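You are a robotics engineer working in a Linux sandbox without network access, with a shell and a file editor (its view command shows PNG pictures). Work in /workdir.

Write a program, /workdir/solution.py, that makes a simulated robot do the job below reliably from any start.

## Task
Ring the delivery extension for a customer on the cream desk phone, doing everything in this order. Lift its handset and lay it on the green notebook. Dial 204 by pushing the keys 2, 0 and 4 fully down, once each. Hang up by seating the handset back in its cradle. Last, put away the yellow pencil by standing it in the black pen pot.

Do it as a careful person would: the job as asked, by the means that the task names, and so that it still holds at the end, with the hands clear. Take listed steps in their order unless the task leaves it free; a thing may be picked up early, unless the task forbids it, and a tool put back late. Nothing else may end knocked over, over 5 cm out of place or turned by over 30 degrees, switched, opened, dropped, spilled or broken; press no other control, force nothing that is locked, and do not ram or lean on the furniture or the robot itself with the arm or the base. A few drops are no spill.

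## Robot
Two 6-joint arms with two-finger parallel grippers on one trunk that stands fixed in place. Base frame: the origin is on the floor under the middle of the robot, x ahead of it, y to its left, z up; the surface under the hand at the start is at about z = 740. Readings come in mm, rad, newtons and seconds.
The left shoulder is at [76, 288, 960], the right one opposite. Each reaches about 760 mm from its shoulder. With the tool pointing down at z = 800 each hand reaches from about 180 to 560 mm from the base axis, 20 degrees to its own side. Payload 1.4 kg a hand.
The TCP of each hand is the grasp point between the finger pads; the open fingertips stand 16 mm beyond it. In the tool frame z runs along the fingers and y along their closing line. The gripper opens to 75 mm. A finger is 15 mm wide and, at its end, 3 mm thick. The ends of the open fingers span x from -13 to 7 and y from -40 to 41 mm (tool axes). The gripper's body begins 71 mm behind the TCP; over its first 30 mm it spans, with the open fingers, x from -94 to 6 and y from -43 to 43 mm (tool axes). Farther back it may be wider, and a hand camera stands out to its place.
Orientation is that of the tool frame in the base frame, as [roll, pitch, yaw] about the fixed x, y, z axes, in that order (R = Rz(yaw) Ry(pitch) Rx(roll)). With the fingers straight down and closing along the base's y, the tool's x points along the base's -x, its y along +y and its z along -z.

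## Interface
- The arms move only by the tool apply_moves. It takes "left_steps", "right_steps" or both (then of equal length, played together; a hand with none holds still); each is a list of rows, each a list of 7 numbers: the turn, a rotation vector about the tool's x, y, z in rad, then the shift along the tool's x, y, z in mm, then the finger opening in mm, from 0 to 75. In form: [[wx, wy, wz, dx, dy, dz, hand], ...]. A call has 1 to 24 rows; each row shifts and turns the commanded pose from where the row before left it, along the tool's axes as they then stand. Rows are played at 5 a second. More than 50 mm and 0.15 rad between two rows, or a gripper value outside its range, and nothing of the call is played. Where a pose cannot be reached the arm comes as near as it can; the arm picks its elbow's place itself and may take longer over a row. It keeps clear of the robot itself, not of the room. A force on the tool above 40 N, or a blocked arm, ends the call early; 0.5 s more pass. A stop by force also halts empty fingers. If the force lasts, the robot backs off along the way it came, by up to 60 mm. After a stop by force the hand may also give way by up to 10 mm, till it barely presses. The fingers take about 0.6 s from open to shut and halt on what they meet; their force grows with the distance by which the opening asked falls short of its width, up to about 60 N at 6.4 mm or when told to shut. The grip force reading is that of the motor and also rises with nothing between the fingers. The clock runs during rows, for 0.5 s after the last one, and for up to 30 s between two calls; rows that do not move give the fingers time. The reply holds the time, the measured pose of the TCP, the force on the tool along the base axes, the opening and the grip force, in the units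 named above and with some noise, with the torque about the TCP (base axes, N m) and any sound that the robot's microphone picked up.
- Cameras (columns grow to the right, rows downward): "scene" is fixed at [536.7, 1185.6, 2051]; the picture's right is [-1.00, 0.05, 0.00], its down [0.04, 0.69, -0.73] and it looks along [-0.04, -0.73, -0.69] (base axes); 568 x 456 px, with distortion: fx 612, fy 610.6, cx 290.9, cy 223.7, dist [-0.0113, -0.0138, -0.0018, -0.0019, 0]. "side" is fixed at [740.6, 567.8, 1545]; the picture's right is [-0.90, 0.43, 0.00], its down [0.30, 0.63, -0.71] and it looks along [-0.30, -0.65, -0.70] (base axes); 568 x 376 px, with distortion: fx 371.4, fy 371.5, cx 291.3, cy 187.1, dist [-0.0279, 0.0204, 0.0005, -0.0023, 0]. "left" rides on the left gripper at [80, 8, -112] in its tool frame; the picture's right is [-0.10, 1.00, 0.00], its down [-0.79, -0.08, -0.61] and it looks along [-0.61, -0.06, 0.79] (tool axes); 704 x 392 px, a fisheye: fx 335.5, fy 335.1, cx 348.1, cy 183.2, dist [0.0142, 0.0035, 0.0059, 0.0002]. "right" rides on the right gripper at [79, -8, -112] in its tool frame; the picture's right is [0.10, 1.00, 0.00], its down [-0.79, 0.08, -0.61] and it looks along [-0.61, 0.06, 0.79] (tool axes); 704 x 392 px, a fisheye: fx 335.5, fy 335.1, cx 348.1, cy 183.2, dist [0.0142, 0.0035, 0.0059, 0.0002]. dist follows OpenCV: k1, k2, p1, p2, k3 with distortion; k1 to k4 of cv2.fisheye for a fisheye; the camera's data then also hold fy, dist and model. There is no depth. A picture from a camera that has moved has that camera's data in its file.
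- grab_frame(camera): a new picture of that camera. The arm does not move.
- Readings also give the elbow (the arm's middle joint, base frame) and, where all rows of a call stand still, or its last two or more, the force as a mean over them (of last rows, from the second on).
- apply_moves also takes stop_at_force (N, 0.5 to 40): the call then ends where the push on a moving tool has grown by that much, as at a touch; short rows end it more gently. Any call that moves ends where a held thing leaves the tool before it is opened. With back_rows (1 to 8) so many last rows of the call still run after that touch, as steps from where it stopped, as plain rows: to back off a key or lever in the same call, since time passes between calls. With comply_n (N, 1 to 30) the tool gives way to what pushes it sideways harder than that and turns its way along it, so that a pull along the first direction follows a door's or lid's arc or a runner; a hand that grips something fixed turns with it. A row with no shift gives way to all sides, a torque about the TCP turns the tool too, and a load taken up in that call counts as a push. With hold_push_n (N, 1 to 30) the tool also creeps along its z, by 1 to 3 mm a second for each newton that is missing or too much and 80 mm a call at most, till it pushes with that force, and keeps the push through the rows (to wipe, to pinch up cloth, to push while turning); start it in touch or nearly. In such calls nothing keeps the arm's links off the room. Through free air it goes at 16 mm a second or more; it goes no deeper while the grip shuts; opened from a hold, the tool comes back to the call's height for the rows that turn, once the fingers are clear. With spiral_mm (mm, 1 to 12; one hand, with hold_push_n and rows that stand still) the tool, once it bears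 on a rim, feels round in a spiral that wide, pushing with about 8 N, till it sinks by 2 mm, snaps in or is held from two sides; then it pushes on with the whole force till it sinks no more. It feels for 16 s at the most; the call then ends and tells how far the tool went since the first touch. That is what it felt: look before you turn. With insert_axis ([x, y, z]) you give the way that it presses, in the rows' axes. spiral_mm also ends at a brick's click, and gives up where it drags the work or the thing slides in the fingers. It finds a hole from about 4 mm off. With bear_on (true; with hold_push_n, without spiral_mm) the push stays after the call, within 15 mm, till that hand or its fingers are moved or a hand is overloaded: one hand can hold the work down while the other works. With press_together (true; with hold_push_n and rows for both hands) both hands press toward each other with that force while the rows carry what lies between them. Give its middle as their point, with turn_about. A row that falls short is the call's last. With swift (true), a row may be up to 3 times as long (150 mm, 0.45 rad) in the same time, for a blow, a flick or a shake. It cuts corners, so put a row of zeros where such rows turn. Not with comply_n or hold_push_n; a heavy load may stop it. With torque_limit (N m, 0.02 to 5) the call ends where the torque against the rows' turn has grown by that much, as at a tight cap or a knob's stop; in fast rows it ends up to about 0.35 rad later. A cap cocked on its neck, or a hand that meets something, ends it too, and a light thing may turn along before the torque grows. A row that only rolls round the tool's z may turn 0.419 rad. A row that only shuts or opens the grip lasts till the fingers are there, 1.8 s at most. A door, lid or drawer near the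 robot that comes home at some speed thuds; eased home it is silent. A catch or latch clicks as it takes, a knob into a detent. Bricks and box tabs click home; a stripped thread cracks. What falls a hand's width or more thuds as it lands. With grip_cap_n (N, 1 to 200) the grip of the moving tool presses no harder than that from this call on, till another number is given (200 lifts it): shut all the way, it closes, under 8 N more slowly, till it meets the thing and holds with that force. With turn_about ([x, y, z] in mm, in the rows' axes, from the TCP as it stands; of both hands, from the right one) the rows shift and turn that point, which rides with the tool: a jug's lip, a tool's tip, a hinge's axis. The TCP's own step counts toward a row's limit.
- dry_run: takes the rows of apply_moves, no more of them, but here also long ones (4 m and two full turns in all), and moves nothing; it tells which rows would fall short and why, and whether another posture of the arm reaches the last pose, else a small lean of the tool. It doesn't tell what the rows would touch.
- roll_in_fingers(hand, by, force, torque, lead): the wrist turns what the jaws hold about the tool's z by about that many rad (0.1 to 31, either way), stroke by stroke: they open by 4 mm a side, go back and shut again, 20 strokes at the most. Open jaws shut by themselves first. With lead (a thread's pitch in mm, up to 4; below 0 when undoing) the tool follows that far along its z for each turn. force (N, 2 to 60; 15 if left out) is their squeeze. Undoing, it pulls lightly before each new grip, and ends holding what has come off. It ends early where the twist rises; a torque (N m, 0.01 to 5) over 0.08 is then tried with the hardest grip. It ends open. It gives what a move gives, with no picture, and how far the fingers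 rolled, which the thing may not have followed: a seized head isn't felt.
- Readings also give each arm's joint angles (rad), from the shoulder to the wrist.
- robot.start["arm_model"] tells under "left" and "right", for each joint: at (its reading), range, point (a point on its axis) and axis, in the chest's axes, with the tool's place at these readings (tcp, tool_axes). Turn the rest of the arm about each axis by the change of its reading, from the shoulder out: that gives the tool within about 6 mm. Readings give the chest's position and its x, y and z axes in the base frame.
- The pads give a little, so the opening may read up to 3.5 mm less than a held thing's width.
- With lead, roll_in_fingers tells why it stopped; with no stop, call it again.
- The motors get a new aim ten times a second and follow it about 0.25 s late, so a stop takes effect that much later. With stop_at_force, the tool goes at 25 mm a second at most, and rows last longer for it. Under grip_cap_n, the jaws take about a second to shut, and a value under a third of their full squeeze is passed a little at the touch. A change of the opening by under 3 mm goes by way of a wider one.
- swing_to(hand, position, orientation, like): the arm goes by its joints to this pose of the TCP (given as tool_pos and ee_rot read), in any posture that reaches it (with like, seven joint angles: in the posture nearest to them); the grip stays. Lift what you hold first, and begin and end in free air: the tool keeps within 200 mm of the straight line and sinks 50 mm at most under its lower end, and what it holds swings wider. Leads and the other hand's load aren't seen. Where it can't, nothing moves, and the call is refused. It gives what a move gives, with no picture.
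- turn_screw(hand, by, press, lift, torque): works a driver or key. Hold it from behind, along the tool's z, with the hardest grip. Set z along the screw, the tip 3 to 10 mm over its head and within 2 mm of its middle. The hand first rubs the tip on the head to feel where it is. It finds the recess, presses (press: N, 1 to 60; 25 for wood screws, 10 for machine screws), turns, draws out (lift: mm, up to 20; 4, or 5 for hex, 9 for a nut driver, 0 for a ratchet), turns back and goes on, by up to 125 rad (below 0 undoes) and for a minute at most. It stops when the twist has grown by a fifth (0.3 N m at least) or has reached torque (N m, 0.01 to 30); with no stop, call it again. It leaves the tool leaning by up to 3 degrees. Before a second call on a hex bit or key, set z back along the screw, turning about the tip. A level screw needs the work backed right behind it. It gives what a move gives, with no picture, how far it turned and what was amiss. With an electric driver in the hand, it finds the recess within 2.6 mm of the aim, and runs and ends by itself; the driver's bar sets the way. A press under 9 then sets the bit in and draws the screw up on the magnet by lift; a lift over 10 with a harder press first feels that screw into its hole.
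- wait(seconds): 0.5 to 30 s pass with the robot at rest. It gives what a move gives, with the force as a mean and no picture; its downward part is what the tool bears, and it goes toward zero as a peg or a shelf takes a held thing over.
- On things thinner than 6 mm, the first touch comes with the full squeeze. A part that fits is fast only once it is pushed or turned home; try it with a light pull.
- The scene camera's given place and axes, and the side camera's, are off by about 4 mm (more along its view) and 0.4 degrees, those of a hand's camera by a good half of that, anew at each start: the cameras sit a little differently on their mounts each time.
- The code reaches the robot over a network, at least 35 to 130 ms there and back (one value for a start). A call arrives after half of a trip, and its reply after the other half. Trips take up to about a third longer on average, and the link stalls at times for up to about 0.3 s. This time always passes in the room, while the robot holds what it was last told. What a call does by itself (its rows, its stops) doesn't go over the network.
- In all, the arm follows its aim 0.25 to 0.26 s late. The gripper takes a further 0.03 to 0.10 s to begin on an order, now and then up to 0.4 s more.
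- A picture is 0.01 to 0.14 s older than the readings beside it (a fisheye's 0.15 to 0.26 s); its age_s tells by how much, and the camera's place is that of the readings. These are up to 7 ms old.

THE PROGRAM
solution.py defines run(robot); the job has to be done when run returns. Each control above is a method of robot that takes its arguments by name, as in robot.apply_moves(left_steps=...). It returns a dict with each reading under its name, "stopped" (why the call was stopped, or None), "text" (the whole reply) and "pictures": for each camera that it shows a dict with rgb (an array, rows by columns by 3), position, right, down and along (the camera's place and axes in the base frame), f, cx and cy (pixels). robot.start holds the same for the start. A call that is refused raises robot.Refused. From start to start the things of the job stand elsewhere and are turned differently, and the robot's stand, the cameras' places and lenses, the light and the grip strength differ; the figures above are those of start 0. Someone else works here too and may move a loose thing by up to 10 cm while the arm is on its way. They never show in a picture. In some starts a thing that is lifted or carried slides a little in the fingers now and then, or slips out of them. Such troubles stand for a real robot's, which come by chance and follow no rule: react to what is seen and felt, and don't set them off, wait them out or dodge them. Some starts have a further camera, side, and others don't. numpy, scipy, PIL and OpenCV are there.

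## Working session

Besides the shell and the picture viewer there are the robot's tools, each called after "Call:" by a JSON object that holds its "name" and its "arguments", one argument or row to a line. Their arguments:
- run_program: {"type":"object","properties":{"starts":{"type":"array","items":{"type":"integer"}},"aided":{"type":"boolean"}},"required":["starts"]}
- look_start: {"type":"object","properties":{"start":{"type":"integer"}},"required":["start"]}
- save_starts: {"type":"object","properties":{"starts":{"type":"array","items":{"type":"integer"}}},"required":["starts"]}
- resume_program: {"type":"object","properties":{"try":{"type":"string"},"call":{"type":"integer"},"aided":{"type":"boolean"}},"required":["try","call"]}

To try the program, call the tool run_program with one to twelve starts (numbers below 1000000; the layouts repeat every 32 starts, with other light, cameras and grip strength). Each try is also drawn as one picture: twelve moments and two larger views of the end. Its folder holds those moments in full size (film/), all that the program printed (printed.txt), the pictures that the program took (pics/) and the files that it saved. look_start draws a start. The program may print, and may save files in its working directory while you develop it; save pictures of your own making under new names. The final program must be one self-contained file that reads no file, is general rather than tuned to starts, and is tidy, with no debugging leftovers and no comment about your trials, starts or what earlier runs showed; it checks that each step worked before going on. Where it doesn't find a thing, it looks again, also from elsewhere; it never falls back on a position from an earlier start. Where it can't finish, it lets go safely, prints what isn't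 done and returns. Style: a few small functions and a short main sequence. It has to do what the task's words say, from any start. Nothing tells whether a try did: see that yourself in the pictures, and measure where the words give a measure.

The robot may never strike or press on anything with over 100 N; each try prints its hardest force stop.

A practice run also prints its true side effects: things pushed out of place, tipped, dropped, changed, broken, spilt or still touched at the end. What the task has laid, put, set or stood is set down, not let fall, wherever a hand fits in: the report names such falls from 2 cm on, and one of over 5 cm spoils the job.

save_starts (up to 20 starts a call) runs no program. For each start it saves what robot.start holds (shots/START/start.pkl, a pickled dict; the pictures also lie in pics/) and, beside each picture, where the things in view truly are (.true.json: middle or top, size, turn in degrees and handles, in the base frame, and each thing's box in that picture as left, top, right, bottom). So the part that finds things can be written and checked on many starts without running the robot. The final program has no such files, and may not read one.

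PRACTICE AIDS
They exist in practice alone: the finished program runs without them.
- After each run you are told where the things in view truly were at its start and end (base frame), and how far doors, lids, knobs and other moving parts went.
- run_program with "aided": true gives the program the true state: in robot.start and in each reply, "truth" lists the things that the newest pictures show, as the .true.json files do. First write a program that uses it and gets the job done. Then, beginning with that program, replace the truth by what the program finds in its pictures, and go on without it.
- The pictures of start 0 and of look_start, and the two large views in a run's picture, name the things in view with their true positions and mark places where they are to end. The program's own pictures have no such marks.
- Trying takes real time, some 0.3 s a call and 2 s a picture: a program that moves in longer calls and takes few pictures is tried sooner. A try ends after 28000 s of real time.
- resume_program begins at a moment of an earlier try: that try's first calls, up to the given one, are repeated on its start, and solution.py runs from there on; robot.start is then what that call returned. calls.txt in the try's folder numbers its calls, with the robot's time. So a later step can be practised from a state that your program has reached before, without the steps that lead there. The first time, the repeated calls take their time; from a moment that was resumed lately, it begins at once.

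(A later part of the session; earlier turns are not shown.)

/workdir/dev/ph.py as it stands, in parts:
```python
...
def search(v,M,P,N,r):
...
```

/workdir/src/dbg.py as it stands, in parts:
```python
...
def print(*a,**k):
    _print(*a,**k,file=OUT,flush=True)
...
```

```bash
cd /workdir && cat dev/ex7.py && grep -h TRIAL runs/014_start*/debug.txt | head -200
```

```text
def height(d):
    rows=np.nanmean(d**2,axis=1); rows=(rows-np.nanmin(rows))/(np.nanmax(rows)-np.nanmin(rows))
    w=np.clip(rows-0.1,0,1); y=np.arange(len(rows)); m=np.nansum(w*y)/np.nansum(w)
    return np.sqrt(12*np.nansum(w*(y-m)**2)/np.nansum(w))
def DEBUG_VIEW(arm,view): pass
def DEBUG_PHONE(arm,view): pass
def through(arm, goal, lead, n):
    q0=arm.solve(arm.pose(), arm.joints())[0]; q1=arm.solve(goal,q0)[0]
    if lead is None: lead=np.sign(q1-q0)*SLACK*[1,2.2,1.5,1,1,1]*(abs(q1-q0)>0.004)
    arm.play(arm.rows_through(np.linspace(q0+arm.lead,q1+lead,n+1))); arm.pressing=True
    arm.lead=q1+lead-arm.solve(arm.pose(),q1)[0]
def dial(job):
    arm=job.arms[1]; find_phone(arm); arm.grip(0)
    rng=np.random.default_rng(int(arm.robot.start['pictures']['scene']['f']*1000))
    pointer = pointer_for(arm, '0')
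    arm.move(arm.phone @ shift(0, 30, 100) @ pointer)
    close_in(arm, [shift(0, 10, 55) @ pointer])
    hook=next(P for lean in range(0,-56,-5) for P in [shift(-103,120,0)@turn('y',18)@hand_pose([0,0,0],90,90+lean,90)@shift(3,0,-16)] if arm.reaches(arm.phone@shift(0,0,-10)@P) or lean==-55)
    for cycle in range(16):
        for key in ('02','20','04','40')[cycle%4]:
            pointer=pointer_for(arm,key)
            at=lambda z,up=0: arm.phone@shift(0,up,z)@pointer
            where=lambda: inv(arm.phone)[:3] @ arm.pose() @ inv(pointer) @ [*KEYS[key], 0, 1] - [*KEYS[key], 0]
            arm.move(at(30))
            h0=height(read_display(arm,close_in(arm,[shift(0,0,20)@pointer])))
            i,o=rng.integers(4),rng.integers(4)
            arm.move(at(13)); n0=STATE['n']
            if i<2:
                extra=0
                for lag in arm.creep(at(7),-arm.phone[:3,2],28,1.3):
                    extra+=bool(extra or 'click' in arm.readings['text'])
                    if extra>3*i or lag>10: break
                if i==0: arm.nod(0.025)
            else:
                arm.move(at(7)); through(arm,at(-5),arm.lead,1 if i==2 else 4)
            p1=where(); h1=height(read_display(arm,arm.look()))
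            if o<2:
                q=arm.solve(arm.pose(),arm.joints())[0]
                through(arm,arm.true_pose(q+[0,-0.1,0,0,0,0]),arm.lead,1 if o==0 else 12)
            else:
                if o==3: through(arm,arm.pose(),np.zeros(6),2)
                through(arm,shift(arm.phone[:3,:3]@[0,12,25])@arm.pose(),None,1)
            p2=where(); h2=height(read_display(arm,arm.look()))
            DEBUG('TRIAL',key,i,o,h0,h1,h2,p1,p2,sum(x[2]['text'].count('click') for x in LOG[n0:]))
            arm.move(at(35,15))
        for z in (45,15,-8,45):
            arm.move(arm.phone@shift(0,0,z)@hook,35 if z>0 else 8)
            if z==15: arm.settle(arm.phone@shift(0,0,z)@hook,2)
            if z<0: DEBUG('hook',(inv(arm.phone)@arm.pose()@inv(hook))[:3,3]); arm.robot.wait(seconds=1)
    raise Unfinished('experiment')
[122] TRIAL 0 0 1 36.59 25.14 25.65 [-0.8 -1.7 -0.2] [-1.7 25.4 10.5] 1
[136] TRIAL 2 3 3 25.56 21.34 21.89 [-0.1  0.1 -0.3] [ 0.9 10.8 24.4] 1
[167] TRIAL 2 1 0 36.53 25.73 10.8 [ 0.1  0.5 -0.2] [-1.4 35.1 15.7] 1
[187] TRIAL 0 0 2 10.75 10.52 10.78 [ 0.6 -1.4  0.1] [ 1.4  4.  24.5] 1
[215] TRIAL 0 0 1 36.55 24.95 25.63 [-2.   2.5 -0.1] [-3.2 27.3  9.9] 1
[231] TRIAL 4 2 0 25.07 20.8 10.96 [-0.9 -0.1 -0.7] [-3.5 34.8 15.2] 1
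[252] TRIAL 4 2 2 37.61 25.56 25.82 [ 0.5  2.1 -0.4] [ 1.7 14.1 23.5] 1
[266] TRIAL 0 3 2 25.53 21.2 20.83 [-0.3  0.5 -0.1] [ 1.5 10.8 26.2] 1
[295] TRIAL 0 0 1 20.71 10.61 11.0 [ 0.4 -0.  -0.3] [-2.5 28.1 12.5] 1
[320] TRIAL 2 1 2 10.74 10.91 10.81 [ 0.9  3.7 -0.8] [ 1.7 12.6 23.7] 1
[345] TRIAL 2 2 1 10.8 10.83 10.69 [ 0.5  0.  -1.6] [-2.3 40.  16.2] 1
[360] TRIAL 0 2 3 10.63 10.62 11.01 [-0.6  0.9 -0.3] [ 0.  15.5 26.7] 1
[391] TRIAL 0 1 2 36.6 25.25 25.42 [ 0.3 -0.6 -0.2] [ 0.8 11.8 25.9] 1
[411] TRIAL 4 0 2 25.16 10.51 10.96 [ 2.1 -1.2 -0.7] [ 3.9  9.1 21.3] 1
[437] TRIAL 4 1 2 37.69 25.94 25.97 [-0.1 -2.6  0.2] [ 0.8  6.2 23.8] 1
[458] TRIAL 0 1 1 25.59 21.37 11.04 [0.4 0.1 0.1] [-3.1 39.4 15.7] 1
[484] TRIAL 0 0 1 36.52 25.02 25.79 [ 0.2 -0.9  0.2] [-2.5 24.1 11. ] 1
[503] TRIAL 2 0 3 25.41 10.78 10.98 [-0.1 -1.6 -1. ] [ 1.9 12.9 25.4] 1
[530] TRIAL 2 3 2 36.67 25.8 26.33 [-1.6  1.8 -0.8] [ 0.4 10.9 24.7] 1
[555] TRIAL 0 1 0 25.71 21.3 21.72 [-0.2  1.8 -0.3] [-3.8 36.5 15.3] 1
[585] TRIAL 0 0 3 21.72 10.65 10.85 [-0.6 -1.4 -0.1] [-0.9 16.  26.2] 1
[609] TRIAL 4 1 3 10.81 10.55 10.91 [ 0.5  0.3 -0.3] [ 1.6 10.9 21.2] 1
[630] TRIAL 4 2 1 37.81 25.64 25.52 [-0.2 -0.4 -0.4] [-4.4 38.4 17.8] 1
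[645] TRIAL 0 3 2 25.57 21.4 21.1 [0.2 2.7 0.1] [ 2.6 14.7 27.9] 1
[675] TRIAL 0 1 0 36.65 25.13 25.81 [-0.3 -0.2  0.4] [-3.2 38.1 16.8] 1
[695] TRIAL 2 0 2 25.4 21.53 21.89 [ 1.4 -2.8 -0.6] [ 3.8  9.9 22.8] 1
[717] TRIAL 2 2 1 36.63 25.83 26.3 [ 0.   1.5 -0.6] [-2.4 35.4 15.7] 1
[733] TRIAL 0 3 2 25.7 21.26 21.84 [ 0.2 -0.7 -0.6] [ 2.2  5.6 24.7] 1
[761] TRIAL 0 1 1 36.56 24.92 25.76 [ 1.  -0.3  0.2] [-2.3 38.6 15.6] 1
[781] TRIAL 4 0 0 25.37 10.5 10.83 [-0.7 -1.6 -0.9] [-2.1 18.2 11.3] 1
[803] TRIAL 4 2 0 37.71 25.69 25.47 [-0.4  1.1 -0.3] [-2.5 37.7 18.5] 1
[817] TRIAL 0 2 1 25.52 21.27 11.06 [ 1.2 -0.2 -0.4] [-3.3 37.6 12.3] 1
[119] TRIAL 0 1 3 36.6 24.76 25.78 [ 0.4  0.3 -0.1] [ 1.3 12.1 25. ] 1
[134] TRIAL 2 3 1 25.41 21.21 21.41 [-1.4  1.3 -0.7] [-3.1 42.9 19.3] 1
[165] TRIAL 2 1 2 36.69 25.81 26.29 [-1.2  2.  -0.6] [ 0.8 14.2 24.7] 1
[179] TRIAL 0 3 0 25.73 21.24 21.61 [-0.5 -0.3 -0.3] [-4.1 40.3 15.2] 1
[205] TRIAL 0 0 1 36.67 21.08 21.33 [-0.3 -3.9 -0.2] [-1.8 23.3 11. ] 1
[225] TRIAL 4 0 3 21.29 10.42 10.62 [-1.1  0.4 -0.1] [ 0.7 13.3 26.8] 1
[247] TRIAL 4 3 1 10.7 10.59 10.69 [-0.1 -0.2  0.1] [-4.  39.5 16.9] 1
[261] TRIAL 0 2 0 10.68 10.38 10.74 [ 0.1 -1.  -1.1] [-3.6 35.4 15.7] 1
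[282] TRIAL 0 3 1 36.64 25.01 25.94 [-0.7  2.1 -0.1] [-5.1 41.8 15.6] 1
[296] TRIAL 2 2 0 25.4 21.3 21.51 [-1.4  1.3 -0.9] [-4.6 37.9 17.9] 1
[324] TRIAL 2 1 0 36.71 25.87 22.04 [-0.2  1.6 -0.4] [-3.  41.6 19.5] 1
[346] TRIAL 0 1 3 21.74 10.47 10.72 [-0.5 -0.   0.2] [ 1.4 10.5 25. ] 1
[365] TRIAL 0 2 0 36.59 24.89 25.5 [-0.5  1.  -0.1] [-5.2 36.4 14.7] 1
[379] TRIAL 4 3 3 25.59 21.42 21.12 [-1.   0.5  0.1] [ 1.9 14.3 25.6] 1
[401] TRIAL 4 2 0 36.63 24.86 24.97 [-1.7  1.6 -0.6] [-4.3 40.2 18.9] 1
[425] TRIAL 0 1 3 25.29 20.99 20.91 [-0.9  1.7 -1.1] [ 2.1 13.9 25.7] 1
[451] TRIAL 0 0 1 36.68 10.36 10.79 [-1.2 -2.1 -0.3] [-3.6 26.8 14.2] 1
[464] TRIAL 2 2 2 10.39 10.52 10.47 [ 0.9  0.4 -1.5] [ 4.3  8.5 20.9] 1
[492] TRIAL 2 0 1 36.7 21.81 22.23 [-1.1 -2.5 -0.2] [-2.5 27.5 16.7] 1
[511] TRIAL 0 0 0 21.8 10.3 10.77 [-0.  -3.   0.3] [-2.  20.3 12.7] 1
[535] TRIAL 0 0 0 36.63 24.95 25.43 [ 0.4 -0.7 -0.1] [-1.9 23.2 13. ] 1
[552] TRIAL 4 3 1 25.61 21.36 10.59 [ 0.1 -0.  -0.2] [-3.6 39.9 18.6] 1
[573] TRIAL 4 3 0 36.67 25.15 20.6 [-0.7  0.2 -0.6] [-3.8 36.2 17.2] 1
[587] TRIAL 0 3 2 20.66 10.28 10.77 [-0.6 -2.  -0.1] [ 1.1  7.5 21.9] 1
[613] TRIAL 0 0 3 36.69 25.04 25.78 [-0.5  0.1 -0.2] [ 1.  13.3 24.5] 1
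[634] TRIAL 2 1 0 25.47 21.33 21.61 [-0.2  1.1 -0.5] [-2.2 38.  19.4] 1
[660] TRIAL 2 0 0 36.66 21.8 22.08 [-0.3  0.3 -0.5] [-0.4 24.6 13.9] 1
[676] TRIAL 0 2 3 21.89 10.33 10.75 [ 0.1  0.  -0.2] [ 2.9 12.8 25.6] 1
[696] TRIAL 0 2 2 36.6 24.68 25.47 [-0.6  1.5 -0.8] [ 3.2  8.9 22.5] 1
[718] TRIAL 4 0 1 25.68 21.23 21.34 [-0.7  1.1 -0.7] [-2.  25.  12.9] 1
[749] TRIAL 4 1 3 36.64 25.11 25.17 [-0.2  1.7  0.2] [ 1.3 13.  24.1] 1
[769] TRIAL 0 0 0 25.5 10.45 10.79 [-1.1 -0.8 -0.4] [-4.6 28.1 14.9] 1
[115] TRIAL 0 3 2 36.58 25.08 25.81 [ 0.5 -1.2  0.1] [ 2.3  6.2 23.9] 1
[136] TRIAL 2 1 1 25.25 21.4 21.55 [-0.3  0.5 -0.1] [-2.3 41.6 18.8] 1
[165] TRIAL 2 1 2 36.69 26.21 26.37 [0.2 0.3 0.8] [ 0.9  8.8 25.4] 1
[187] TRIAL 0 0 3 25.77 21.2 21.92 [-0.6  0.7  0. ] [ 0.1 11.6 25.5] 1
[207] TRIAL 0 3 3 36.03 25.07 25.76 [-1.6  1.   0.6] [-2.2 13.  25.7] 1
[222] TRIAL 4 3 3 25.31 20.84 20.94 [ 0.4  1.5 -0.1] [ 2.6 16.2 26.9] 1
[249] TRIAL 4 0 1 36.24 20.7 20.25 [-2.  -0.1  0.5] [-4.1 27.6 16.9] 1
[269] TRIAL 0 0 1 20.27 10.13 10.54 [-0.7 -0.3  0. ] [-3.5 26.2 11.7] 1
[295] TRIAL 0 0 0 36.64 25.42 25.37 [ 0.  -0.6  0.1] [-2.6 22.4 13.2] 1
[309] TRIAL 2 2 1 25.27 21.3 21.29 [ 0.4  1.8 -1.1] [-4.  42.8 18.7] 1
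[338] TRIAL 2 0 1 36.68 25.77 26.1 [ 0.4  1.3 -1. ] [-1.  27.6 15.1] 1
[352] TRIAL 0 3 2 25.68 21.4 21.99 [0.4 0.1 0.6] [ 1.6 10.  25.3] 1
[381] TRIAL 0 0 1 36.5 20.74 20.93 [-0.6 -1.6  0.1] [-3.7 26.5 12.4] 1
[394] TRIAL 4 3 1 20.95 10.16 10.37 [0.4 0.5 0.2] [-3.  39.  16.9] 1
[422] TRIAL 4 0 0 36.6 25.25 25.2 [-0.6 -0.6 -0.6] [-2.2 19.8 12.1] 1
[437] TRIAL 0 3 3 24.92 20.97 20.87 [ 0.3 -0.6 -0.6] [ 1.5  9.6 23.9] 1
[465] TRIAL 0 1 2 20.52 10.11 10.48 [0.1 0.3 0.3] [ 1.2 12.6 26.1] 1
[479] TRIAL 2 2 1 10.19 10.3 10.24 [-0.7  1.7 -0.3] [-3.5 41.  18.7] 1
[506] TRIAL 2 1 3 36.74 26.0 26.37 [-0.1  0.9  0. ] [ 0.5 15.7 26.1] 1
[523] TRIAL 0 3 0 25.8 21.23 10.34 [-0.4  1.  -0.1] [-5.9 40.9 16.4] 1
[555] TRIAL 0 1 3 10.37 10.08 10.41 [ 0.4 -1.3 -0.5] [ 1.8 12.9 26.5] 1
[570] TRIAL 4 3 2 10.49 10.15 10.45 [ 0.5  1.4 -0.3] [ 2.7  8.9 21.3] 1
[590] TRIAL 4 2 2 36.59 25.31 24.89 [-1.2  4.1 -0.3] [ 0.1 17.6 23.8] 1
[604] TRIAL 0 2 2 24.86 20.97 20.67 [ 0.6 -1.5 -0.2] [ 3.4  4.8 22.4] 1
[630] TRIAL 0 0 3 20.37 10.17 10.44 [-1.2 -0.4  0.8] [-0.6 11.8 28.2] 1
[644] TRIAL 2 3 3 10.2 10.29 10.28 [-0.2  1.3  0.4] [ 0.7 14.8 26.2] 1
[665] TRIAL 2 2 2 10.2 10.17 10.19 [-0.7  0.7 -0.6] [ 0.3  9.5 23.2] 1
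[680] TRIAL 0 2 2 10.39 10.05 10.44 [-1.2  1.6 -1. ] [ 0.2 11.7 22.3] 1
[701] TRIAL 0 2 3 10.42 10.17 10.46 [-0.5  0.8  0.3] [-0.  14.5 26.5] 1
[714] TRIAL 4 3 1 10.53 10.2 10.39 [1.  2.  0.2] [-3.2 40.9 19.5] 1
[739] TRIAL 4 2 3 10.52 10.23 10.53 [-0.  -1.5 -0.2] [ 2.2  6.  21.6] 1
[758] TRIAL 0 0 1 10.38 10.12 10.47 [-0.5  0.  -0.8] [-4.7 27.6 13.6] 1
[120] TRIAL 0 3 0 36.71 25.31 25.85 [ 0.2 -1.1 -0.3] [-2.5 33.9 15.8] 1
[133] TRIAL 2 2 1 25.54 21.48 21.77 [ 0.7  0.4 -0.7] [-2.4 39.  17.9] 1
[153] TRIAL 2 3 0 36.73 26.18 22.28 [ 0.8 -2.  -0.6] [-3.9 33.5 20.4] 1
[171] TRIAL 0 2 3 22.04 10.32 10.6 [-0.1 -0.8 -1.3] [ 2.   7.4 22.9] 1
[198] TRIAL 0 0 1 36.52 25.5 25.62 [ 1.  -4.  -0.1] [-1.7 22.3 11.5] 1
[220] TRIAL 4 0 2 25.37 20.96 21.1 [ 0.4 -1.4 -1.6] [ 3.1  2.5 22. ] 1
[250] TRIAL 4 0 0 36.61 25.24 25.09 [-0.6  1.8 -1.3] [-3.6 24.7 11.2] 1
[271] TRIAL 0 1 1 25.05 21.15 10.65 [ 0.8 -1.  -0.1] [-4.9 38.9 15.8] 1
[302] TRIAL 0 0 2 36.63 25.25 25.77 [-0.3  1.5 -0.7] [ 3.3  8.7 23.7] 1
[323] TRIAL 2 0 3 25.44 21.45 21.99 [ 0.  -1.3 -0.8] [ 0.8 13.6 24.7] 1
[352] TRIAL 2 0 3 36.76 25.91 26.42 [ 0.7 -1.3 -1. ] [ 2.5 10.4 26.6] 1
[379] TRIAL 0 1 1 25.88 21.27 21.8 [-2.   3.3 -1.4] [-4.9 45.3 14.8] 1
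[402] TRIAL 0 2 0 36.64 25.09 25.8 [-0.6  1.2 -0.5] [-3.9 33.5 13.8] 1
[417] TRIAL 4 2 0 25.68 21.21 21.15 [ 0.3  0.9 -0.6] [-1.3 35.5 16.4] 1
[438] TRIAL 4 2 3 36.58 25.32 25.14 [-0.2  1.9 -0.9] [ 1.8 12.3 24.8] 1
[453] TRIAL 0 2 0 25.06 21.02 20.97 [ 0.2 -0.7 -1.4] [-3.3 35.7 15.2] 1
[477] TRIAL 0 3 0 36.59 25.12 21.43 [ 0.4  0.4 -0.4] [-3.3 36.7 11.7] 1
[500] TRIAL 2 1 0 21.23 10.5 10.61 [-1.4  1.1 -0.7] [-2.8 39.4 19.4] 1
[523] TRIAL 2 3 3 36.73 25.9 26.42 [ 0.   0.1 -0.9] [ 3.  12.4 24.6] 1
[541] TRIAL 0 2 3 26.0 21.29 22.09 [-0.2  1.6 -1.2] [ 3.1  9.3 23.2] 1
[564] TRIAL 0 2 0 21.67 10.35 10.58 [-1.   0.5 -0.1] [-3.7 35.3 17. ] 1
[590] TRIAL 4 1 2 10.73 10.44 10.65 [ 0.6  4.3 -1.3] [ 5.   9.  20.3] 1
[614] TRIAL 4 2 3 36.57 25.37 25.15 [ 0.1  0.5 -0.8] [ 3.  11.1 24.7] 1
[635] TRIAL 0 1 1 25.0 21.05 10.67 [ 0.6 -0.8 -0.3] [-3.9 37.  15.2] 1
[664] TRIAL 0 1 1 10.65 10.49 10.6 [0.1 1.6 0.4] [-4.5 41.6 17.2] 1
[688] TRIAL 2 1 3 10.56 10.51 10.65 [-1.2  2.5 -1.4] [ 0.3 11.1 20.5] 1
[721] TRIAL 2 1 3 10.51 10.53 10.6 [-0.7  0.2 -1.2] [ 1.  13.4 25.1] 1
[736] TRIAL 0 3 0 10.78 10.3 10.63 [-0.8  0.2 -0.9] [-5.7 38.5 16.9] 1
[758] TRIAL 0 3 0 10.67 10.42 10.68 [-0.8 -0.1  0.1] [-5.1 35.9 17.5] 1
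[779] TRIAL 4 1 1 10.74 10.49 10.57 [ 0.2  0.9 -0.1] [-3.8 42.1 19.9] 1
[798] TRIAL 4 3 1 10.7 10.56 10.64 [ 0.1  0.7 -0.5] [-4.6 41.2 17.8] 1
[816] TRIAL 0 2 3 10.65 10.41 10.69 [-0.4  0.7 -0.9] [ 1.7 13.1 23.9] 1
[112] TRIAL 0 2 2 36.72 25.18 25.37 [-0.3 -1.   0.1] [ 0.1  9.6 24.8] 1
[131] TRIAL 2 0 1 25.51 21.31 10.54 [-1.5  1.4 -0.6] [-1.9 23.6 11.7] 1
[157] TRIAL 2 1 0 36.81 25.82 26.22 [0.9 1.9 0.5] [-0.7 39.5 22. ] 1
[171] TRIAL 0 2 1 25.86 21.17 10.8 [-0.7 -0.8 -1.2] [-3.4 37.1 13.2] 1
[190] TRIAL 0 2 1 36.73 24.99 25.66 [ 0.1  0.7 -0.3] [-3.3 40.2 13.9] 1
[210] TRIAL 4 1 1 25.68 21.07 10.92 [-1.7 -0.7  0.1] [-5.  40.9 19.7] 1
[232] TRIAL 4 2 2 37.88 25.55 25.97 [-1.3  1.7 -0.1] [-2.9 10.7 24.2] 1
[253] TRIAL 0 1 0 25.63 21.37 21.04 [-0.5  0.5  0. ] [-3.7 38.9 17.1] 1
[284] TRIAL 0 0 3 20.73 10.4 10.78 [-0.1 -1.  -0.2] [-0.1 11.9 24.3] 1
[298] TRIAL 2 3 0 10.78 10.89 10.59 [-0.5  0.9 -0.3] [-2.5 38.4 16.6] 1
[320] TRIAL 2 3 1 10.58 10.98 10.59 [-1.2  1.4 -0.5] [-3.4 43.1 18.9] 1
[334] TRIAL 0 2 1 10.65 10.54 10.74 [-0.2 -0.  -0. ] [-3.7 40.5 15.1] 1
[359] TRIAL 0 2 3 10.79 10.62 10.79 [-1.   2.1  0. ] [-2.7 18.  26.6] 1
[383] TRIAL 4 1 0 10.81 10.43 10.83 [-1.   1.2 -0.5] [-4.8 39.8 18.3] 1
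[402] TRIAL 4 3 1 37.77 25.87 25.87 [-0.   0.1  0.2] [-2.  39.2 15.4] 1
[427] TRIAL 0 1 1 25.7 21.38 21.0 [-0.8  2.3 -0.3] [-4.  43.3 15.7] 1
[455] TRIAL 0 0 1 36.94 21.35 21.49 [ 0.5 -3.1  0.2] [-2.1 24.4 11.6] 1
[469] TRIAL 2 3 1 21.33 10.64 10.53 [ 0.5  1.3 -1. ] [-3.8 42.4 17.1] 1
[497] TRIAL 2 0 0 36.07 25.55 26.27 [ 0.3 -1.6 -1.4] [-0.3 19.8 12.4] 1
[511] TRIAL 0 3 2 25.82 21.4 21.93 [-0.6 -0.8 -0.2] [ 1.7 10.7 22.8] 1
[532] TRIAL 0 2 3 36.99 25.14 25.43 [-1.   1.  -0.4] [-1.2 14.8 23.6] 1
[552] TRIAL 4 0 0 25.48 20.7 21.32 [-1.   1.4 -0.8] [-1.4 20.8  8.9] 1
[571] TRIAL 4 2 0 38.0 25.82 25.68 [0.1 0.9 0. ] [-3.6 35.7 18.1] 1
[585] TRIAL 0 2 1 25.7 21.26 20.7 [-0.2  0.8 -0.3] [-6.2 40.1 14.7] 1
[605] TRIAL 0 3 1 36.76 21.34 10.88 [-0.   0.6 -0.5] [-5.1 38.  13. ] 1
[625] TRIAL 2 0 1 10.55 10.77 10.74 [-1.   1.2 -1.1] [-2.8 25.4 12.3] 1
[659] TRIAL 2 1 2 36.86 25.83 26.29 [-1.1  6.2 -2. ] [ 2.  13.7 20.4] 1
[680] TRIAL 0 0 1 25.96 21.38 21.98 [-0.7  1.6 -0.5] [-3.  27.8 12.3] 1
[701] TRIAL 0 2 1 36.93 24.94 10.86 [ 0.2  1.4 -0.1] [-4.4 41.6 16.4] 1
[716] TRIAL 4 3 3 10.65 10.32 10.75 [-1.1  2.1  0. ] [ 0.  13.4 25.2] 1
[740] TRIAL 4 3 0 37.7 25.94 25.62 [-0.7  1.1 -0.7] [-2.6 35.5 17.1] 1
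[755] TRIAL 0 3 1 25.6 21.26 10.87 [-0.2  0.7 -0.2] [-4.3 39.9 12.4] 1
[111] TRIAL 0 2 3 36.8 25.35 25.83 [-0.4  0.3 -0.1] [-0.1 11.8 26.2] 1
[129] TRIAL 2 0 2 25.67 21.66 22.07 [0.6 0.2 0. ] [ 1.4  7.9 23.5] 1
[157] TRIAL 2 0 3 37.03 26.02 26.43 [-0.9  1.2 -0.2] [ 0.3 13.3 25.6] 1
[179] TRIAL 0 0 0 26.05 21.72 22.02 [ 0.5 -0.8 -0.4] [-0.8 24.2 11. ] 1
[206] TRIAL 0 0 0 36.67 25.93 25.85 [ 0.3 -1.3  0.6] [-1.3 20.1 12.5] 1
[226] TRIAL 4 0 3 25.87 10.74 11.27 [-0.5  0.1 -0.1] [ 0.6  9.6 24.7] 1
[247] TRIAL 4 3 0 10.93 10.72 11.13 [ 0.3 -0.1  0.3] [-1.2 34.8 18.1] 1
[265] TRIAL 0 0 0 11.01 10.69 11.32 [ 0.4 -3.2  0.3] [-1.4 22.1 12.8] 1
[288] TRIAL 0 2 2 36.74 25.63 26.11 [0.6 1.2 0.2] [ 0.6 11.3 25.5] 1
[310] TRIAL 2 1 3 25.8 21.54 22.2 [ 0.1  0.5 -0.5] [ 1.3 10.4 24.7] 1
[330] TRIAL 2 2 2 36.92 25.89 26.61 [-1.3  1.8 -0.8] [ 0.8  8.9 23.8] 1
[351] TRIAL 0 1 2 26.24 21.81 22.22 [ 0.7 -1.5  0.4] [ 1.3  8.5 25.6] 1
[378] TRIAL 0 0 0 36.77 21.6 21.65 [-0.4  0.5 -0.2] [-2.4 23.2 12.2] 1
[393] TRIAL 4 3 3 21.43 10.65 11.18 [ 0.1  0.3 -0.5] [ 1.1  8.2 23.7] 1
[412] TRIAL 4 2 2 37.73 21.29 21.18 [-0.4  1.5  0.1] [ 0.4 12.1 25.1] 1
[426] TRIAL 0 2 1 20.89 10.82 11.02 [-1.3 -0.9  0. ] [-5.4 38.6 13.9] 1
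[446] TRIAL 0 2 2 36.89 25.15 25.75 [-0.5  0.5 -0.1] [ 0.3  8.7 23.6] 1
[467] TRIAL 2 0 3 25.66 21.74 22.19 [ 0.6 -1.9 -0.8] [ 2.2 11.3 25.8] 1
[496] TRIAL 2 0 3 36.85 26.23 26.57 [-0.5  1.3 -0.7] [-0.2 13.  23.6] 1
[517] TRIAL 0 0 0 26.06 21.66 22.19 [-0.9 -0.5 -0.1] [-3.3 23.6 12.4] 1
[539] TRIAL 0 3 3 36.83 25.29 25.9 [-0.3  0.7 -0. ] [-0.3 13.  25.6] 1
[558] TRIAL 4 0 1 25.83 10.6 10.98 [-0.7 -1.8 -0.5] [-2.1 22.3 13.3] 1
[579] TRIAL 4 3 0 37.87 25.75 26.0 [-0.7  0.4  0.4] [-4.1 36.4 17.8] 1
[593] TRIAL 0 2 2 25.63 21.44 21.29 [0.3 0.1 0.2] [ 2.7  9.  24.5] 1
[625] TRIAL 0 1 0 20.98 10.89 10.98 [-1.1  1.9 -0.5] [-4.1 41.6 17.2] 1
[640] TRIAL 2 3 3 10.78 11.01 10.9 [ 1.   0.4 -0. ] [ 2.7 12.7 25.9] 1
[666] TRIAL 2 3 3 36.79 26.11 26.61 [ 0.2  1.6 -0.7] [ 1.8 11.8 23.9] 1
[688] TRIAL 0 1 2 26.14 21.74 22.3 [-1.3  1.2  0.4] [-0.5  9.8 24.2] 1
[713] TRIAL 0 0 2 36.72 21.39 21.46 [ 0.7 -1.5 -0. ] [ 2.2  6.1 23.2] 1
[734] TRIAL 4 0 0 21.46 10.58 11.04 [-0.7  0.8 -0.7] [-2.3 23.2 13.1] 1
[763] TRIAL 4 0 3 10.96 10.53 11.22 [ 0.1 -0.2 -0.9] [ 2.2 10.6 23.9] 1
[778] TRIAL 0 2 3 11.02 10.68 11.04 [ 0.1  0.1 -0. ] [ 1.  11.4 23.9] 1
```

```bash
cd /workdir && cat > dev/an14.py <<'E'
import re,glob,collections
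def lv(h): return 0 if h>31 else 1 if h>23.5 else 2 if h>17 else 3
I=collections.defaultdict(lambda:[0,0]);O=collections.defaultdict(lambda:[0,0])
for f in sorted(glob.glob('runs/014_start*/debug.txt')):
    for l in open(f):
        m=re.search(r'TRIAL (\d) (\d) (\d) (\S+) (\S+) (\S+)',l)
        if not m: continue
        k,i,o=m.groups()[:3]; a,b,c=[lv(float(x)) for x in m.groups()[3:]]
        if a<2:
            I[i][0]+=1; I[i][1]+= b-a>1
            if b-a!=1: print('IN',f[9:16],l.strip())
        if b<3:
            O[o][0]+=1; O[o][1]+= c>b
print('in',sorted(I.items()));print('out',sorted(O.items()))
E
python3 dev/an14.py; cat src/0_head.py src/a_geom.py src/b_view.py src/c_arm.py
```

```text
IN start17 [411] TRIAL 4 0 2 25.16 10.51 10.96 [ 2.1 -1.2 -0.7] [ 3.9  9.1 21.3] 1
IN start17 [503] TRIAL 2 0 3 25.41 10.78 10.98 [-0.1 -1.6 -1. ] [ 1.9 12.9 25.4] 1
IN start17 [781] TRIAL 4 0 0 25.37 10.5 10.83 [-0.7 -1.6 -0.9] [-2.1 18.2 11.3] 1
IN start33 [205] TRIAL 0 0 1 36.67 21.08 21.33 [-0.3 -3.9 -0.2] [-1.8 23.3 11. ] 1
IN start33 [451] TRIAL 0 0 1 36.68 10.36 10.79 [-1.2 -2.1 -0.3] [-3.6 26.8 14.2] 1
IN start33 [492] TRIAL 2 0 1 36.7 21.81 22.23 [-1.1 -2.5 -0.2] [-2.5 27.5 16.7] 1
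IN start33 [660] TRIAL 2 0 0 36.66 21.8 22.08 [-0.3  0.3 -0.5] [-0.4 24.6 13.9] 1
IN start33 [769] TRIAL 0 0 0 25.5 10.45 10.79 [-1.1 -0.8 -0.4] [-4.6 28.1 14.9] 1
IN start38 [249] TRIAL 4 0 1 36.24 20.7 20.25 [-2.  -0.1  0.5] [-4.1 27.6 16.9] 1
IN start38 [381] TRIAL 0 0 1 36.5 20.74 20.93 [-0.6 -1.6  0.1] [-3.7 26.5 12.4] 1
IN start49 [455] TRIAL 0 0 1 36.94 21.35 21.49 [ 0.5 -3.1  0.2] [-2.1 24.4 11.6] 1
IN start49 [605] TRIAL 0 3 1 36.76 21.34 10.88 [-0.   0.6 -0.5] [-5.1 38.  13. ] 1
IN start81 [226] TRIAL 4 0 3 25.87 10.74 11.27 [-0.5  0.1 -0.1] [ 0.6  9.6 24.7] 1
IN start81 [378] TRIAL 0 0 0 36.77 21.6 21.65 [-0.4  0.5 -0.2] [-2.4 23.2 12.2] 1
IN start81 [412] TRIAL 4 2 2 37.73 21.29 21.18 [-0.4  1.5  0.1] [ 0.4 12.1 25.1] 1
IN start81 [558] TRIAL 4 0 1 25.83 10.6 10.98 [-0.7 -1.8 -0.5] [-2.1 22.3 13.3] 1
IN start81 [713] TRIAL 0 0 2 36.72 21.39 21.46 [ 0.7 -1.5 -0. ] [ 2.2  6.1 23.2] 1
in [('0', [43, 15]), ('1', [27, 0]), ('2', [34, 1]), ('3', [29, 1])]
out [('0', [35, 7]), ('1', [36, 11]), ('2', [30, 0]), ('3', [25, 0])]
"""Ring extension 204 on the desk phone, hang up, and put the pencil in its pot.

Lengths are in mm and angles in degrees; a pose is a 4 x 4 matrix in the base frame.
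"""
from collections import namedtuple
from itertools import pairwise, product
from types import SimpleNamespace

import cv2
import numpy as np
from numpy.linalg import inv, norm
from scipy import ndimage
from scipy.optimize import least_squares
from scipy.spatial.transform import Rotation

DESK = 740.0


# ---------------------------------------------------------------- geometry

def rotation(vector):
    return Rotation.from_rotvec(vector).as_matrix()


def rotvec(R):
    return Rotation.from_matrix(R).as_rotvec()


def frame(R=np.eye(3), p=(0, 0, 0)):
    T = np.eye(4)
    T[:3, :3], T[:3, 3] = R, p
    return T


def shift(*p):
    return frame(p=np.ravel(p))


def turn(axis, degrees):
    return frame(rotation(np.radians(degrees) * np.eye(3)["xyz".index(axis)]))


def twist(x):
    return frame(rotation(x[:3]), x[3:6])


def apply(T, points):
    return np.asarray(points) @ T[:3, :3].T + T[:3, 3]


def unit(v):
    return v / (norm(v, axis=-1, keepdims=True) + 1e-12)


def gap(A, B):
    """Distance (mm) and angle (degrees) between two poses."""
    return norm(A[:3, 3] - B[:3, 3]), np.degrees(norm(rotvec(A[:3, :3].T @ B[:3, :3])))


def between(A, B, t):
    return frame(A[:3, :3] @ rotation(t * rotvec(A[:3, :3].T @ B[:3, :3])), (1 - t) * A[:3, 3] + t * B[:3, 3])


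def heading(v):
    return np.degrees(np.arctan2(v[1], v[0]))


def hand_pose(position, yaw, pitch, roll=0):
    """Fingers point along yaw, pitch degrees below level; with no roll the camera hangs underneath."""
    return shift(position) @ turn("z", yaw) @ turn("y", 90 + pitch) @ turn("z", roll)


# ---------------------------------------------------------------- pictures

def camera_pose(picture):
    axes = np.column_stack([picture["right"], picture["down"], picture["along"]])
    return frame(Rotation.from_matrix(axes).as_matrix(), picture["position"])


class View:
    """A picture and the place of its camera. What `hidden` masks counts as unseen."""

    def __init__(self, picture, pose=None):
        self.picture = picture
        self.pose = camera_pose(picture) if pose is None else pose
        self.rgb = picture["rgb"].astype(np.float32)
        self.light = np.sqrt(self.rgb.mean(axis=2))
        self.hidden = np.zeros(self.light.shape, np.uint8)

    def project(self, points, T=np.eye(4)):
        """Pixels of points that are given in the frame T."""
        p, d = self.picture, self.picture["dist"]
        x, y, z = np.moveaxis(apply(inv(self.pose) @ T, points), -1, 0)
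        if p["model"] == "fisheye":
            r = np.hypot(x, y) + 1e-9
            t = np.arctan2(r, z)
            k = t * (1 + t**2 * (d[0] + t**2 * (d[1] + t**2 * (d[2] + t**2 * d[3])))) / r
            a, b = k * x, k * y
        else:
            x, y = np.clip([x, y] / np.maximum(z, 1), -1.2, 1.2)
            s = x * x + y * y
            k = 1 + s * (d[0] + s * (d[1] + s * d[4]))
            a = k * x + 2 * d[2] * x * y + d[3] * (s + 2 * x * x)
            b = k * y + 2 * d[3] * x * y + d[2] * (s + 2 * y * y)
        return np.stack([p["f"] * a + p["cx"], p["fy"] * b + p["cy"]], axis=-1)

    def read(self, image, pixels):
        """Values of a grey or colour image at pixels; NaN where they are hidden or outside."""
        if image.ndim == 3:
            return np.stack([self.read(image[..., i], pixels) for i in range(3)], axis=-1)
        image = np.where(self.hidden, np.nan, image)
        return ndimage.map_coordinates(image, [pixels[..., 1], pixels[..., 0]], order=1, cval=np.nan)

    def hide(self, points, T, margin=5):
        hull = cv2.convexHull(np.int32(self.project(points, T).clip(-3000, 3000)))
        cv2.fillConvexPoly(self.hidden, hull, 1)
        cv2.polylines(self.hidden, [hull], True, 1, 2 * margin)


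def find_edges(view, image, T, points, normals, tangents, reach):
    """Seeks a rise of a grey image, or any change of a colour image, along each normal, up to `reach` mm away.

    Returns which points have one, its pixel and the direction across it."""
    steps = np.arange(-24, 25) * reach / 14
    profiles = view.read(image, view.project(points[:, None] + normals[:, None] * steps[:, None], T))
    slopes = ndimage.gaussian_filter1d(profiles, 4, axis=1, order=1, truncate=2.4)[:, 10:-10]
    if image.ndim == 3:
        slopes = norm(slopes, axis=2)
    seen = np.isfinite(slopes).all(axis=1)
    slopes = np.nan_to_num(slopes)
    best = slopes[:, 1:-1].argmax(axis=1) + 1
    a, b, c = (slopes[np.arange(len(points)), best + i] for i in (-1, 0, 1))
    found = seen & (b >= np.maximum(a, c)) & (b > 0.2 * np.percentile(b[seen], 75) if seen.any() else False)
    offsets = (best - 14 + np.clip(0.5 * (a - c) / (a - 2 * b + c - 1e-9), -1, 1)) * reach / 14
    edge = points + normals * offsets[:, None]
    pixels = view.project(edge, T)
    return seen, found, pixels, unit(view.project(edge + tangents, T) - pixels)[:, ::-1] * [1, -1]


def fit_edges(view, image, T, outline, reaches, spread, within=0.8):
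    """Moves the pose T until the model's outline lies on the picture's edges.

    `outline` gives points, normals and tangents as seen from an eye in the model's frame; `spread`
    tells how far T may be off (degrees about, then mm along its axes). Returns the pose, the number
    of points that agree with it, and the number in view."""
    scale = np.r_[np.radians(spread[:3]), spread[3:]]
    x = np.zeros(6)
    for reach in reaches:
        pose = T @ twist(x * scale)
        points, normals, tangents = outline(apply(inv(pose), view.pose[:3, 3]))
        seen, found, pixels, across = find_edges(view, image, pose, points, normals, tangents, reach)
        if found.sum() < 8:
            return T, 0, seen.sum()

        def misses(x):
            return np.sum((view.project(points[found], T @ twist(x * scale)) - pixels[found]) * across[found], axis=1)

        soft = max(0.4, reach / 4)
        x = least_squares(lambda x: np.r_[np.arcsinh(misses(x) / soft), x], x, loss="cauchy", f_scale=2, max_nfev=30).x
    return T @ twist(x * scale), np.sum(abs(misses(x)) < within), seen.sum()


# ---------------------------------------------------------------- arms

JOINTS = [0, 1, 3, 4, 5, 6]
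SLACK = np.array([2.5, 10, 6.5, 4, 3.5, 4]) / 1000  # rad by which friction lets each joint trail its aim
TIP = np.array([1.0, 0.0, 16.0])
FINGER = np.array([(x, y, z) for z, back, thick in [(16, -5, 3), (-15, -25, 8), (-45, -55, 18), (-71, -94, 24)]
                   for x in (back, 7) for y in (0, thick)])
FINGER_RIM = np.array([(-37.3, 0, -32.8), (-20.9, 0, -5.8), (-4.5, 0, 14.7), (6.8, 0, 14.4), (6.8, 2.6, 14.4),
                       (7.5, 7, -13), (7.5, 9.8, -19.8), (7.5, 15.2, -32.8)])  # as its camera sees it
BODY = np.array([*product(range(-94, 8, 20), range(-48, 49, 16), (-62, -100, -140)),
                 *product((30, 60, 100), (-28, 0, 28), (-95, -135))])  # with the camera
UP = np.array([0.0, 0.0, 1.0])


def finger_outline(eye):
    points, normals, tangents = [], [], []
    for side in (1, -1):
        for a, b in pairwise((FINGER_RIM + [0, 37.5, 0]) * [1, side, 1]):
            for point in np.linspace(a, b, int(norm(b - a) / 4) + 4)[1:-1]:
                points.append(point)
                normals.append(side * np.cross(b - a, point - eye))
                tangents.append(b - a)
    return np.array(points), unit(np.array(normals)), unit(np.array(tangents))


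class Unfinished(Exception):
    """A step that could not be done."""


class Dropped(Exception):
    """What the hand held is no longer in it."""


class Arm:
    """One arm. Its poses are true ones: the readings, corrected by what its camera has seen."""

    def __init__(self, robot, side, readings):
        self.robot, self.side, self.readings = robot, side, readings
        model, chest = robot.start["arm_model"][side], np.array(robot.start["chest position"])
        self.zero, self.limits, self.axes = (np.array(model[k])[JOINTS] for k in ("at", "range", "axis"))
        self.pivots = np.array(model["point"])[JOINTS] + chest
        self.tool = frame(Rotation.from_matrix(np.transpose(model["tool_axes"])).as_matrix(), model["tcp"] + chest)
        self.mount = inv(self.read_pose()) @ camera_pose(robot.start["pictures"][side])
        self.offsets, self.base, self.sightings = np.zeros(6), np.zeros(3), []
        self.lead, self.pressing, self.opening, self.held = np.zeros(6), False, 75.0, 0
        self.shoulder, self.phone = self.pivots[0], None
        self.keep_within(35)

    def keep_within(self, overreach):
        """Keeps the joints off their ends and the elbow bent: nearly straight, the readings go astray."""
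        self.low, self.high = self.limits.T + np.array([[1], [-1]]) * [0.05, 0.05, 0.05, 0.17, 0.15, 0.05]
        self.low[2] = 0.24 + 2 * np.arccos(1 - (11 + max(0, overreach)) / 528)

    def reading(self, name):
        return np.array(self.readings[f"{self.side}_{name}"])

    def read_pose(self):
        return frame(Rotation.from_euler("xyz", self.reading("ee_rot")).as_matrix(), self.reading("tool_pos"))

    def joints(self):
        return self.reading("joint angles")[JOINTS]

    def chain(self, q):
        """The tool's pose, and each joint's pivot and axis, at the joint angles q."""
        T, pivots, axes = np.eye(4), [], []
        for pivot, axis, R in zip(self.pivots, self.axes, rotation(self.axes * (q - self.zero)[:, None])):
            pivots.append(apply(T, pivot))
            axes.append(T[:3, :3] @ axis)
            T = T @ frame(R, pivot - R @ pivot)
        return T @ self.tool, np.array(pivots), np.array(axes)

    def true_pose(self, q):
        return shift(self.base) @ self.chain(q + self.offsets)[0]

    def pose(self):
        q = self.joints()
        return self.true_pose(q) @ inv(self.chain(q)[0]) @ self.read_pose()

    def solve(self, goal, q=(0, 0.3, 1.6, 0.6, 1.6, 0)):
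        """The joint readings that come nearest to a true pose, and by how much they miss it."""
        q = np.array(q)
        low, high = np.minimum(self.low, q), np.maximum(self.high, q)
        for _ in range(40):
            T, pivots, axes = self.chain(q + self.offsets)
            miss = np.r_[goal[:3, 3] - self.base - T[:3, 3], 200 * rotvec(goal[:3, :3] @ T[:3, :3].T)]
            if norm(miss) < 0.02:
                break
            jacobian = np.vstack([np.cross(axes, T[:3, 3] - pivots).T, 200 * axes.T])
            pull = jacobian.T @ miss
            jacobian[:, (q <= low) & (pull < 0) | (q >= high) & (pull > 0)] = 0
            step = np.linalg.solve(jacobian.T @ jacobian + 50 * np.eye(6), jacobian.T @ miss)
            q = np.clip(q + step * min(1, 0.4 / (abs(step).max() + 1e-9)), low, high)
            if abs(step).max() < 1e-5:
                break
        return q, norm(miss)

    def reaches(self, *goals):
        return all(self.solve(goal)[1] < 0.5 for goal in goals)

    def bearing(self, point):
        return heading(point - self.shoulder)

    def play(self, rows):
        rows = [[*map(float, row), float(self.opening)] for row in rows]
        self.readings.update(self.robot.apply_moves(**{f"{self.side}_steps": rows}))
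        if self.held and ("left the tool" in self.readings["text"] or self.reading("opening") < self.held / 2):
            self.held = 0
            raise Dropped
        return self.readings["stopped"]

    def rows_through(self, aims):
        rows = []
        for A, B in pairwise(self.chain(q)[0] for q in aims):
            distance, angle = gap(A, B)
            parts = int(max(distance / 48, angle / 8.3)) + 1
            for i in range(parts):
                step = inv(between(A, B, i / parts)) @ between(A, B, (i + 1) / parts)
                rows.append(np.r_[rotvec(step[:3, :3]), step[:3, 3]])
        return rows

    def move(self, goal, step=35, lead=None):
        """Goes straight to a pose, `step` mm a row. Tells why it stopped early.

        Each joint's aim runs ahead of it by its slack, or by the given lead."""
        start = self.pose()
        distance, angle = gap(start, goal)
        path = [self.solve(start, self.joints())[0]]
        for t in np.linspace(0, 1, int(max(distance, 5 * angle) / step) + 2)[1:]:
            q, miss = self.solve(between(start, goal, t), path[-1])
            path.append(q)
        if miss > 50 and self.reaches(goal):
            path = np.linspace(path[0], self.solve(goal)[0], 2 * len(path))
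        if lead is None:
            leads = SLACK * np.clip(np.diff(path, axis=0) / 0.002, -1, 1)
            last = self.lead if self.pressing else np.clip(self.lead, -SLACK, SLACK)  # what lies beyond it is sag
            aims = [path[0] + last, path[0] + leads[0], *(path[1:] + leads)]
        else:
            aims = [path[0] + self.lead, path[-1] + lead]
        rows, self.lead, self.pressing = self.rows_through(aims), np.zeros(6), lead is not None
        for i in range(0, len(rows), 24):
            if self.play(rows[i:i + 24]):
                return self.readings["stopped"]
        self.lead = aims[-1] - self.solve(self.pose(), path[-1])[0]
        return None

    def settle(self, goal, within=1.2, step=35):
        """Moves to a pose and makes up for sag."""
        for _ in range(5):
            stopped = self.move(goal, step)
            distance, angle = gap(self.pose(), goal)
            DEBUG_MOVE(self, distance, angle)
            if stopped or max(distance, 2 * angle) < within:
                break
        return stopped

    def creep(self, start, way, reach, step=1.5):
        """Runs up to a pose and inches on, with no joint turning back. Yields how far the tool lags after each step."""
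        self.move(start)
        lead = self.lead
        for depth in np.arange(step, reach, step):
            if self.move(shift(way * depth) @ start, lead=lead):
                return
            yield depth - way @ (self.pose() - start)[:3, 3]

    def touch(self, start, way, reach, give=4):
        """Inches on until something holds the tool up. Tells whether anything did."""
        return any(DEBUG_LAG(lag) > give for lag in self.creep(start, way, reach, 2))

    def nod(self, angle):
        """Turns the shoulder alone, downward by that many rad."""
        self.move(self.true_pose(self.solve(self.pose(), self.joints())[0] + [0, angle, 0, 0, 0, 0]), lead=self.lead)

    def grip(self, opening):
        self.opening, self.held = opening, 0
        self.play(np.zeros((3, 6)))

    def take(self, least, most):
        """Shuts the fingers on a thing whose width lies in that range."""
        self.grip(0)
        DEBUG("take", self.reading("opening"))
        if not least < self.reading("opening") < most:
            raise Dropped
        self.held = float(self.reading("opening"))

    def gripper(self, opening):
        """The corners of the two fingers, in the tool's frame."""
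        return [(FINGER + [0, opening / 2, 0]) * [1, side, 1] for side in (1, -1)]

    def picture(self):
        self.readings.update(self.robot.wait(seconds=0.5))
        return self.robot.grab_frame(camera=self.side)["pictures"][self.side]

    def look(self):
        """A view from the hand at rest, with the gripper masked out."""
        view = View(self.picture(), self.pose() @ self.mount)
        for finger, i in product(self.gripper(self.reading("opening")), range(0, len(FINGER) - 4, 4)):
            view.hide(finger[i:i + 8], self.pose())
        view.hidden[int(view.project(np.array([7.0, 0, -58]), self.pose())[1]):] = 1
        DEBUG_VIEW(self, view)
        return view

    def align_camera(self):
        """Learns how the camera sits on the hand from where it sees the open fingers against the desk."""
        self.rise(200)
        self.grip(75)
        lightest = 0
        for x, y in [(330, 0.5), (330, 1.1), (400, 0.8), (280, 0.8)]:
            self.move(hand_pose([x, y * self.shoulder[1], DESK + 200], 0, 95))
            view = View(self.picture(), self.mount)
            lightest = np.maximum(lightest, np.sqrt(view.rgb.max(axis=2)))
            T, agree, seen = fit_edges(view, lightest, np.eye(4), finger_outline, (8, 6, 4, 2, 1.5), (0.15,) * 3 + (3,) * 3)
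            DEBUG("align", self.side, agree, seen, apply(T, TIP) - TIP)
            if agree > 0.9 * seen:
                break
        self.mount = inv(T) @ self.mount

    def viewpoint(self, point, distance, yaw, pitch):
        """The pose from which the camera sees a point just above the fingertips."""
        hand = hand_pose((0, 0, 0), yaw, pitch)
        return shift(point - apply(hand @ self.mount, distance * unit(np.array([0, -0.2, 1])))) @ hand

    def rise(self, height=300):
        """Goes straight up until the tool is that high over the desk."""
        missing = DESK + height - self.pose()[2, 3]
        if missing > 20:
            self.move(shift(missing * UP) @ self.pose())

    def park(self):
        self.rise(240)
        self.move(hand_pose(self.shoulder * [1, 1.05, 0] + [230, 0, DESK + 350], 0, 50))

    def calibrate(self, seen, height, upward):
        """Fits the joints' offsets to the sightings of a thing of known height and tilt. Returns its pose anew."""
        q, in_hand = self.joints(), inv(self.pose()) @ seen
        self.sightings.append((q, inv(self.true_pose(q)) @ seen, norm(in_hand[:3, 3]) / 250 + 0.7))
        home = np.array([0, 0.47, 1.63, 1.04, 1.57, 0])
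        spread = np.r_[np.radians([1, 1, 1, 5, 2, 2]), 30, 30, 30]

        def misses(x):
            self.offsets, self.base = np.split(x * spread, [6])
            out = [x, (self.true_pose(home) - self.chain(home)[0])[:3, 3] / 6]
            for q, sighting, doubt in self.sightings[-12:]:
                T = self.true_pose(q) @ sighting
                out.append(np.r_[np.degrees(T[:2, :3] @ upward) / 0.5, (T[2, 3] - height) / 2.5] / doubt)
            return np.concatenate(out)

        misses(least_squares(misses, np.r_[self.offsets, self.base] / spread, loss="soft_l1", f_scale=2).x)
        self.keep_within(self.base[0])
        return self.pose() @ in_hand
```

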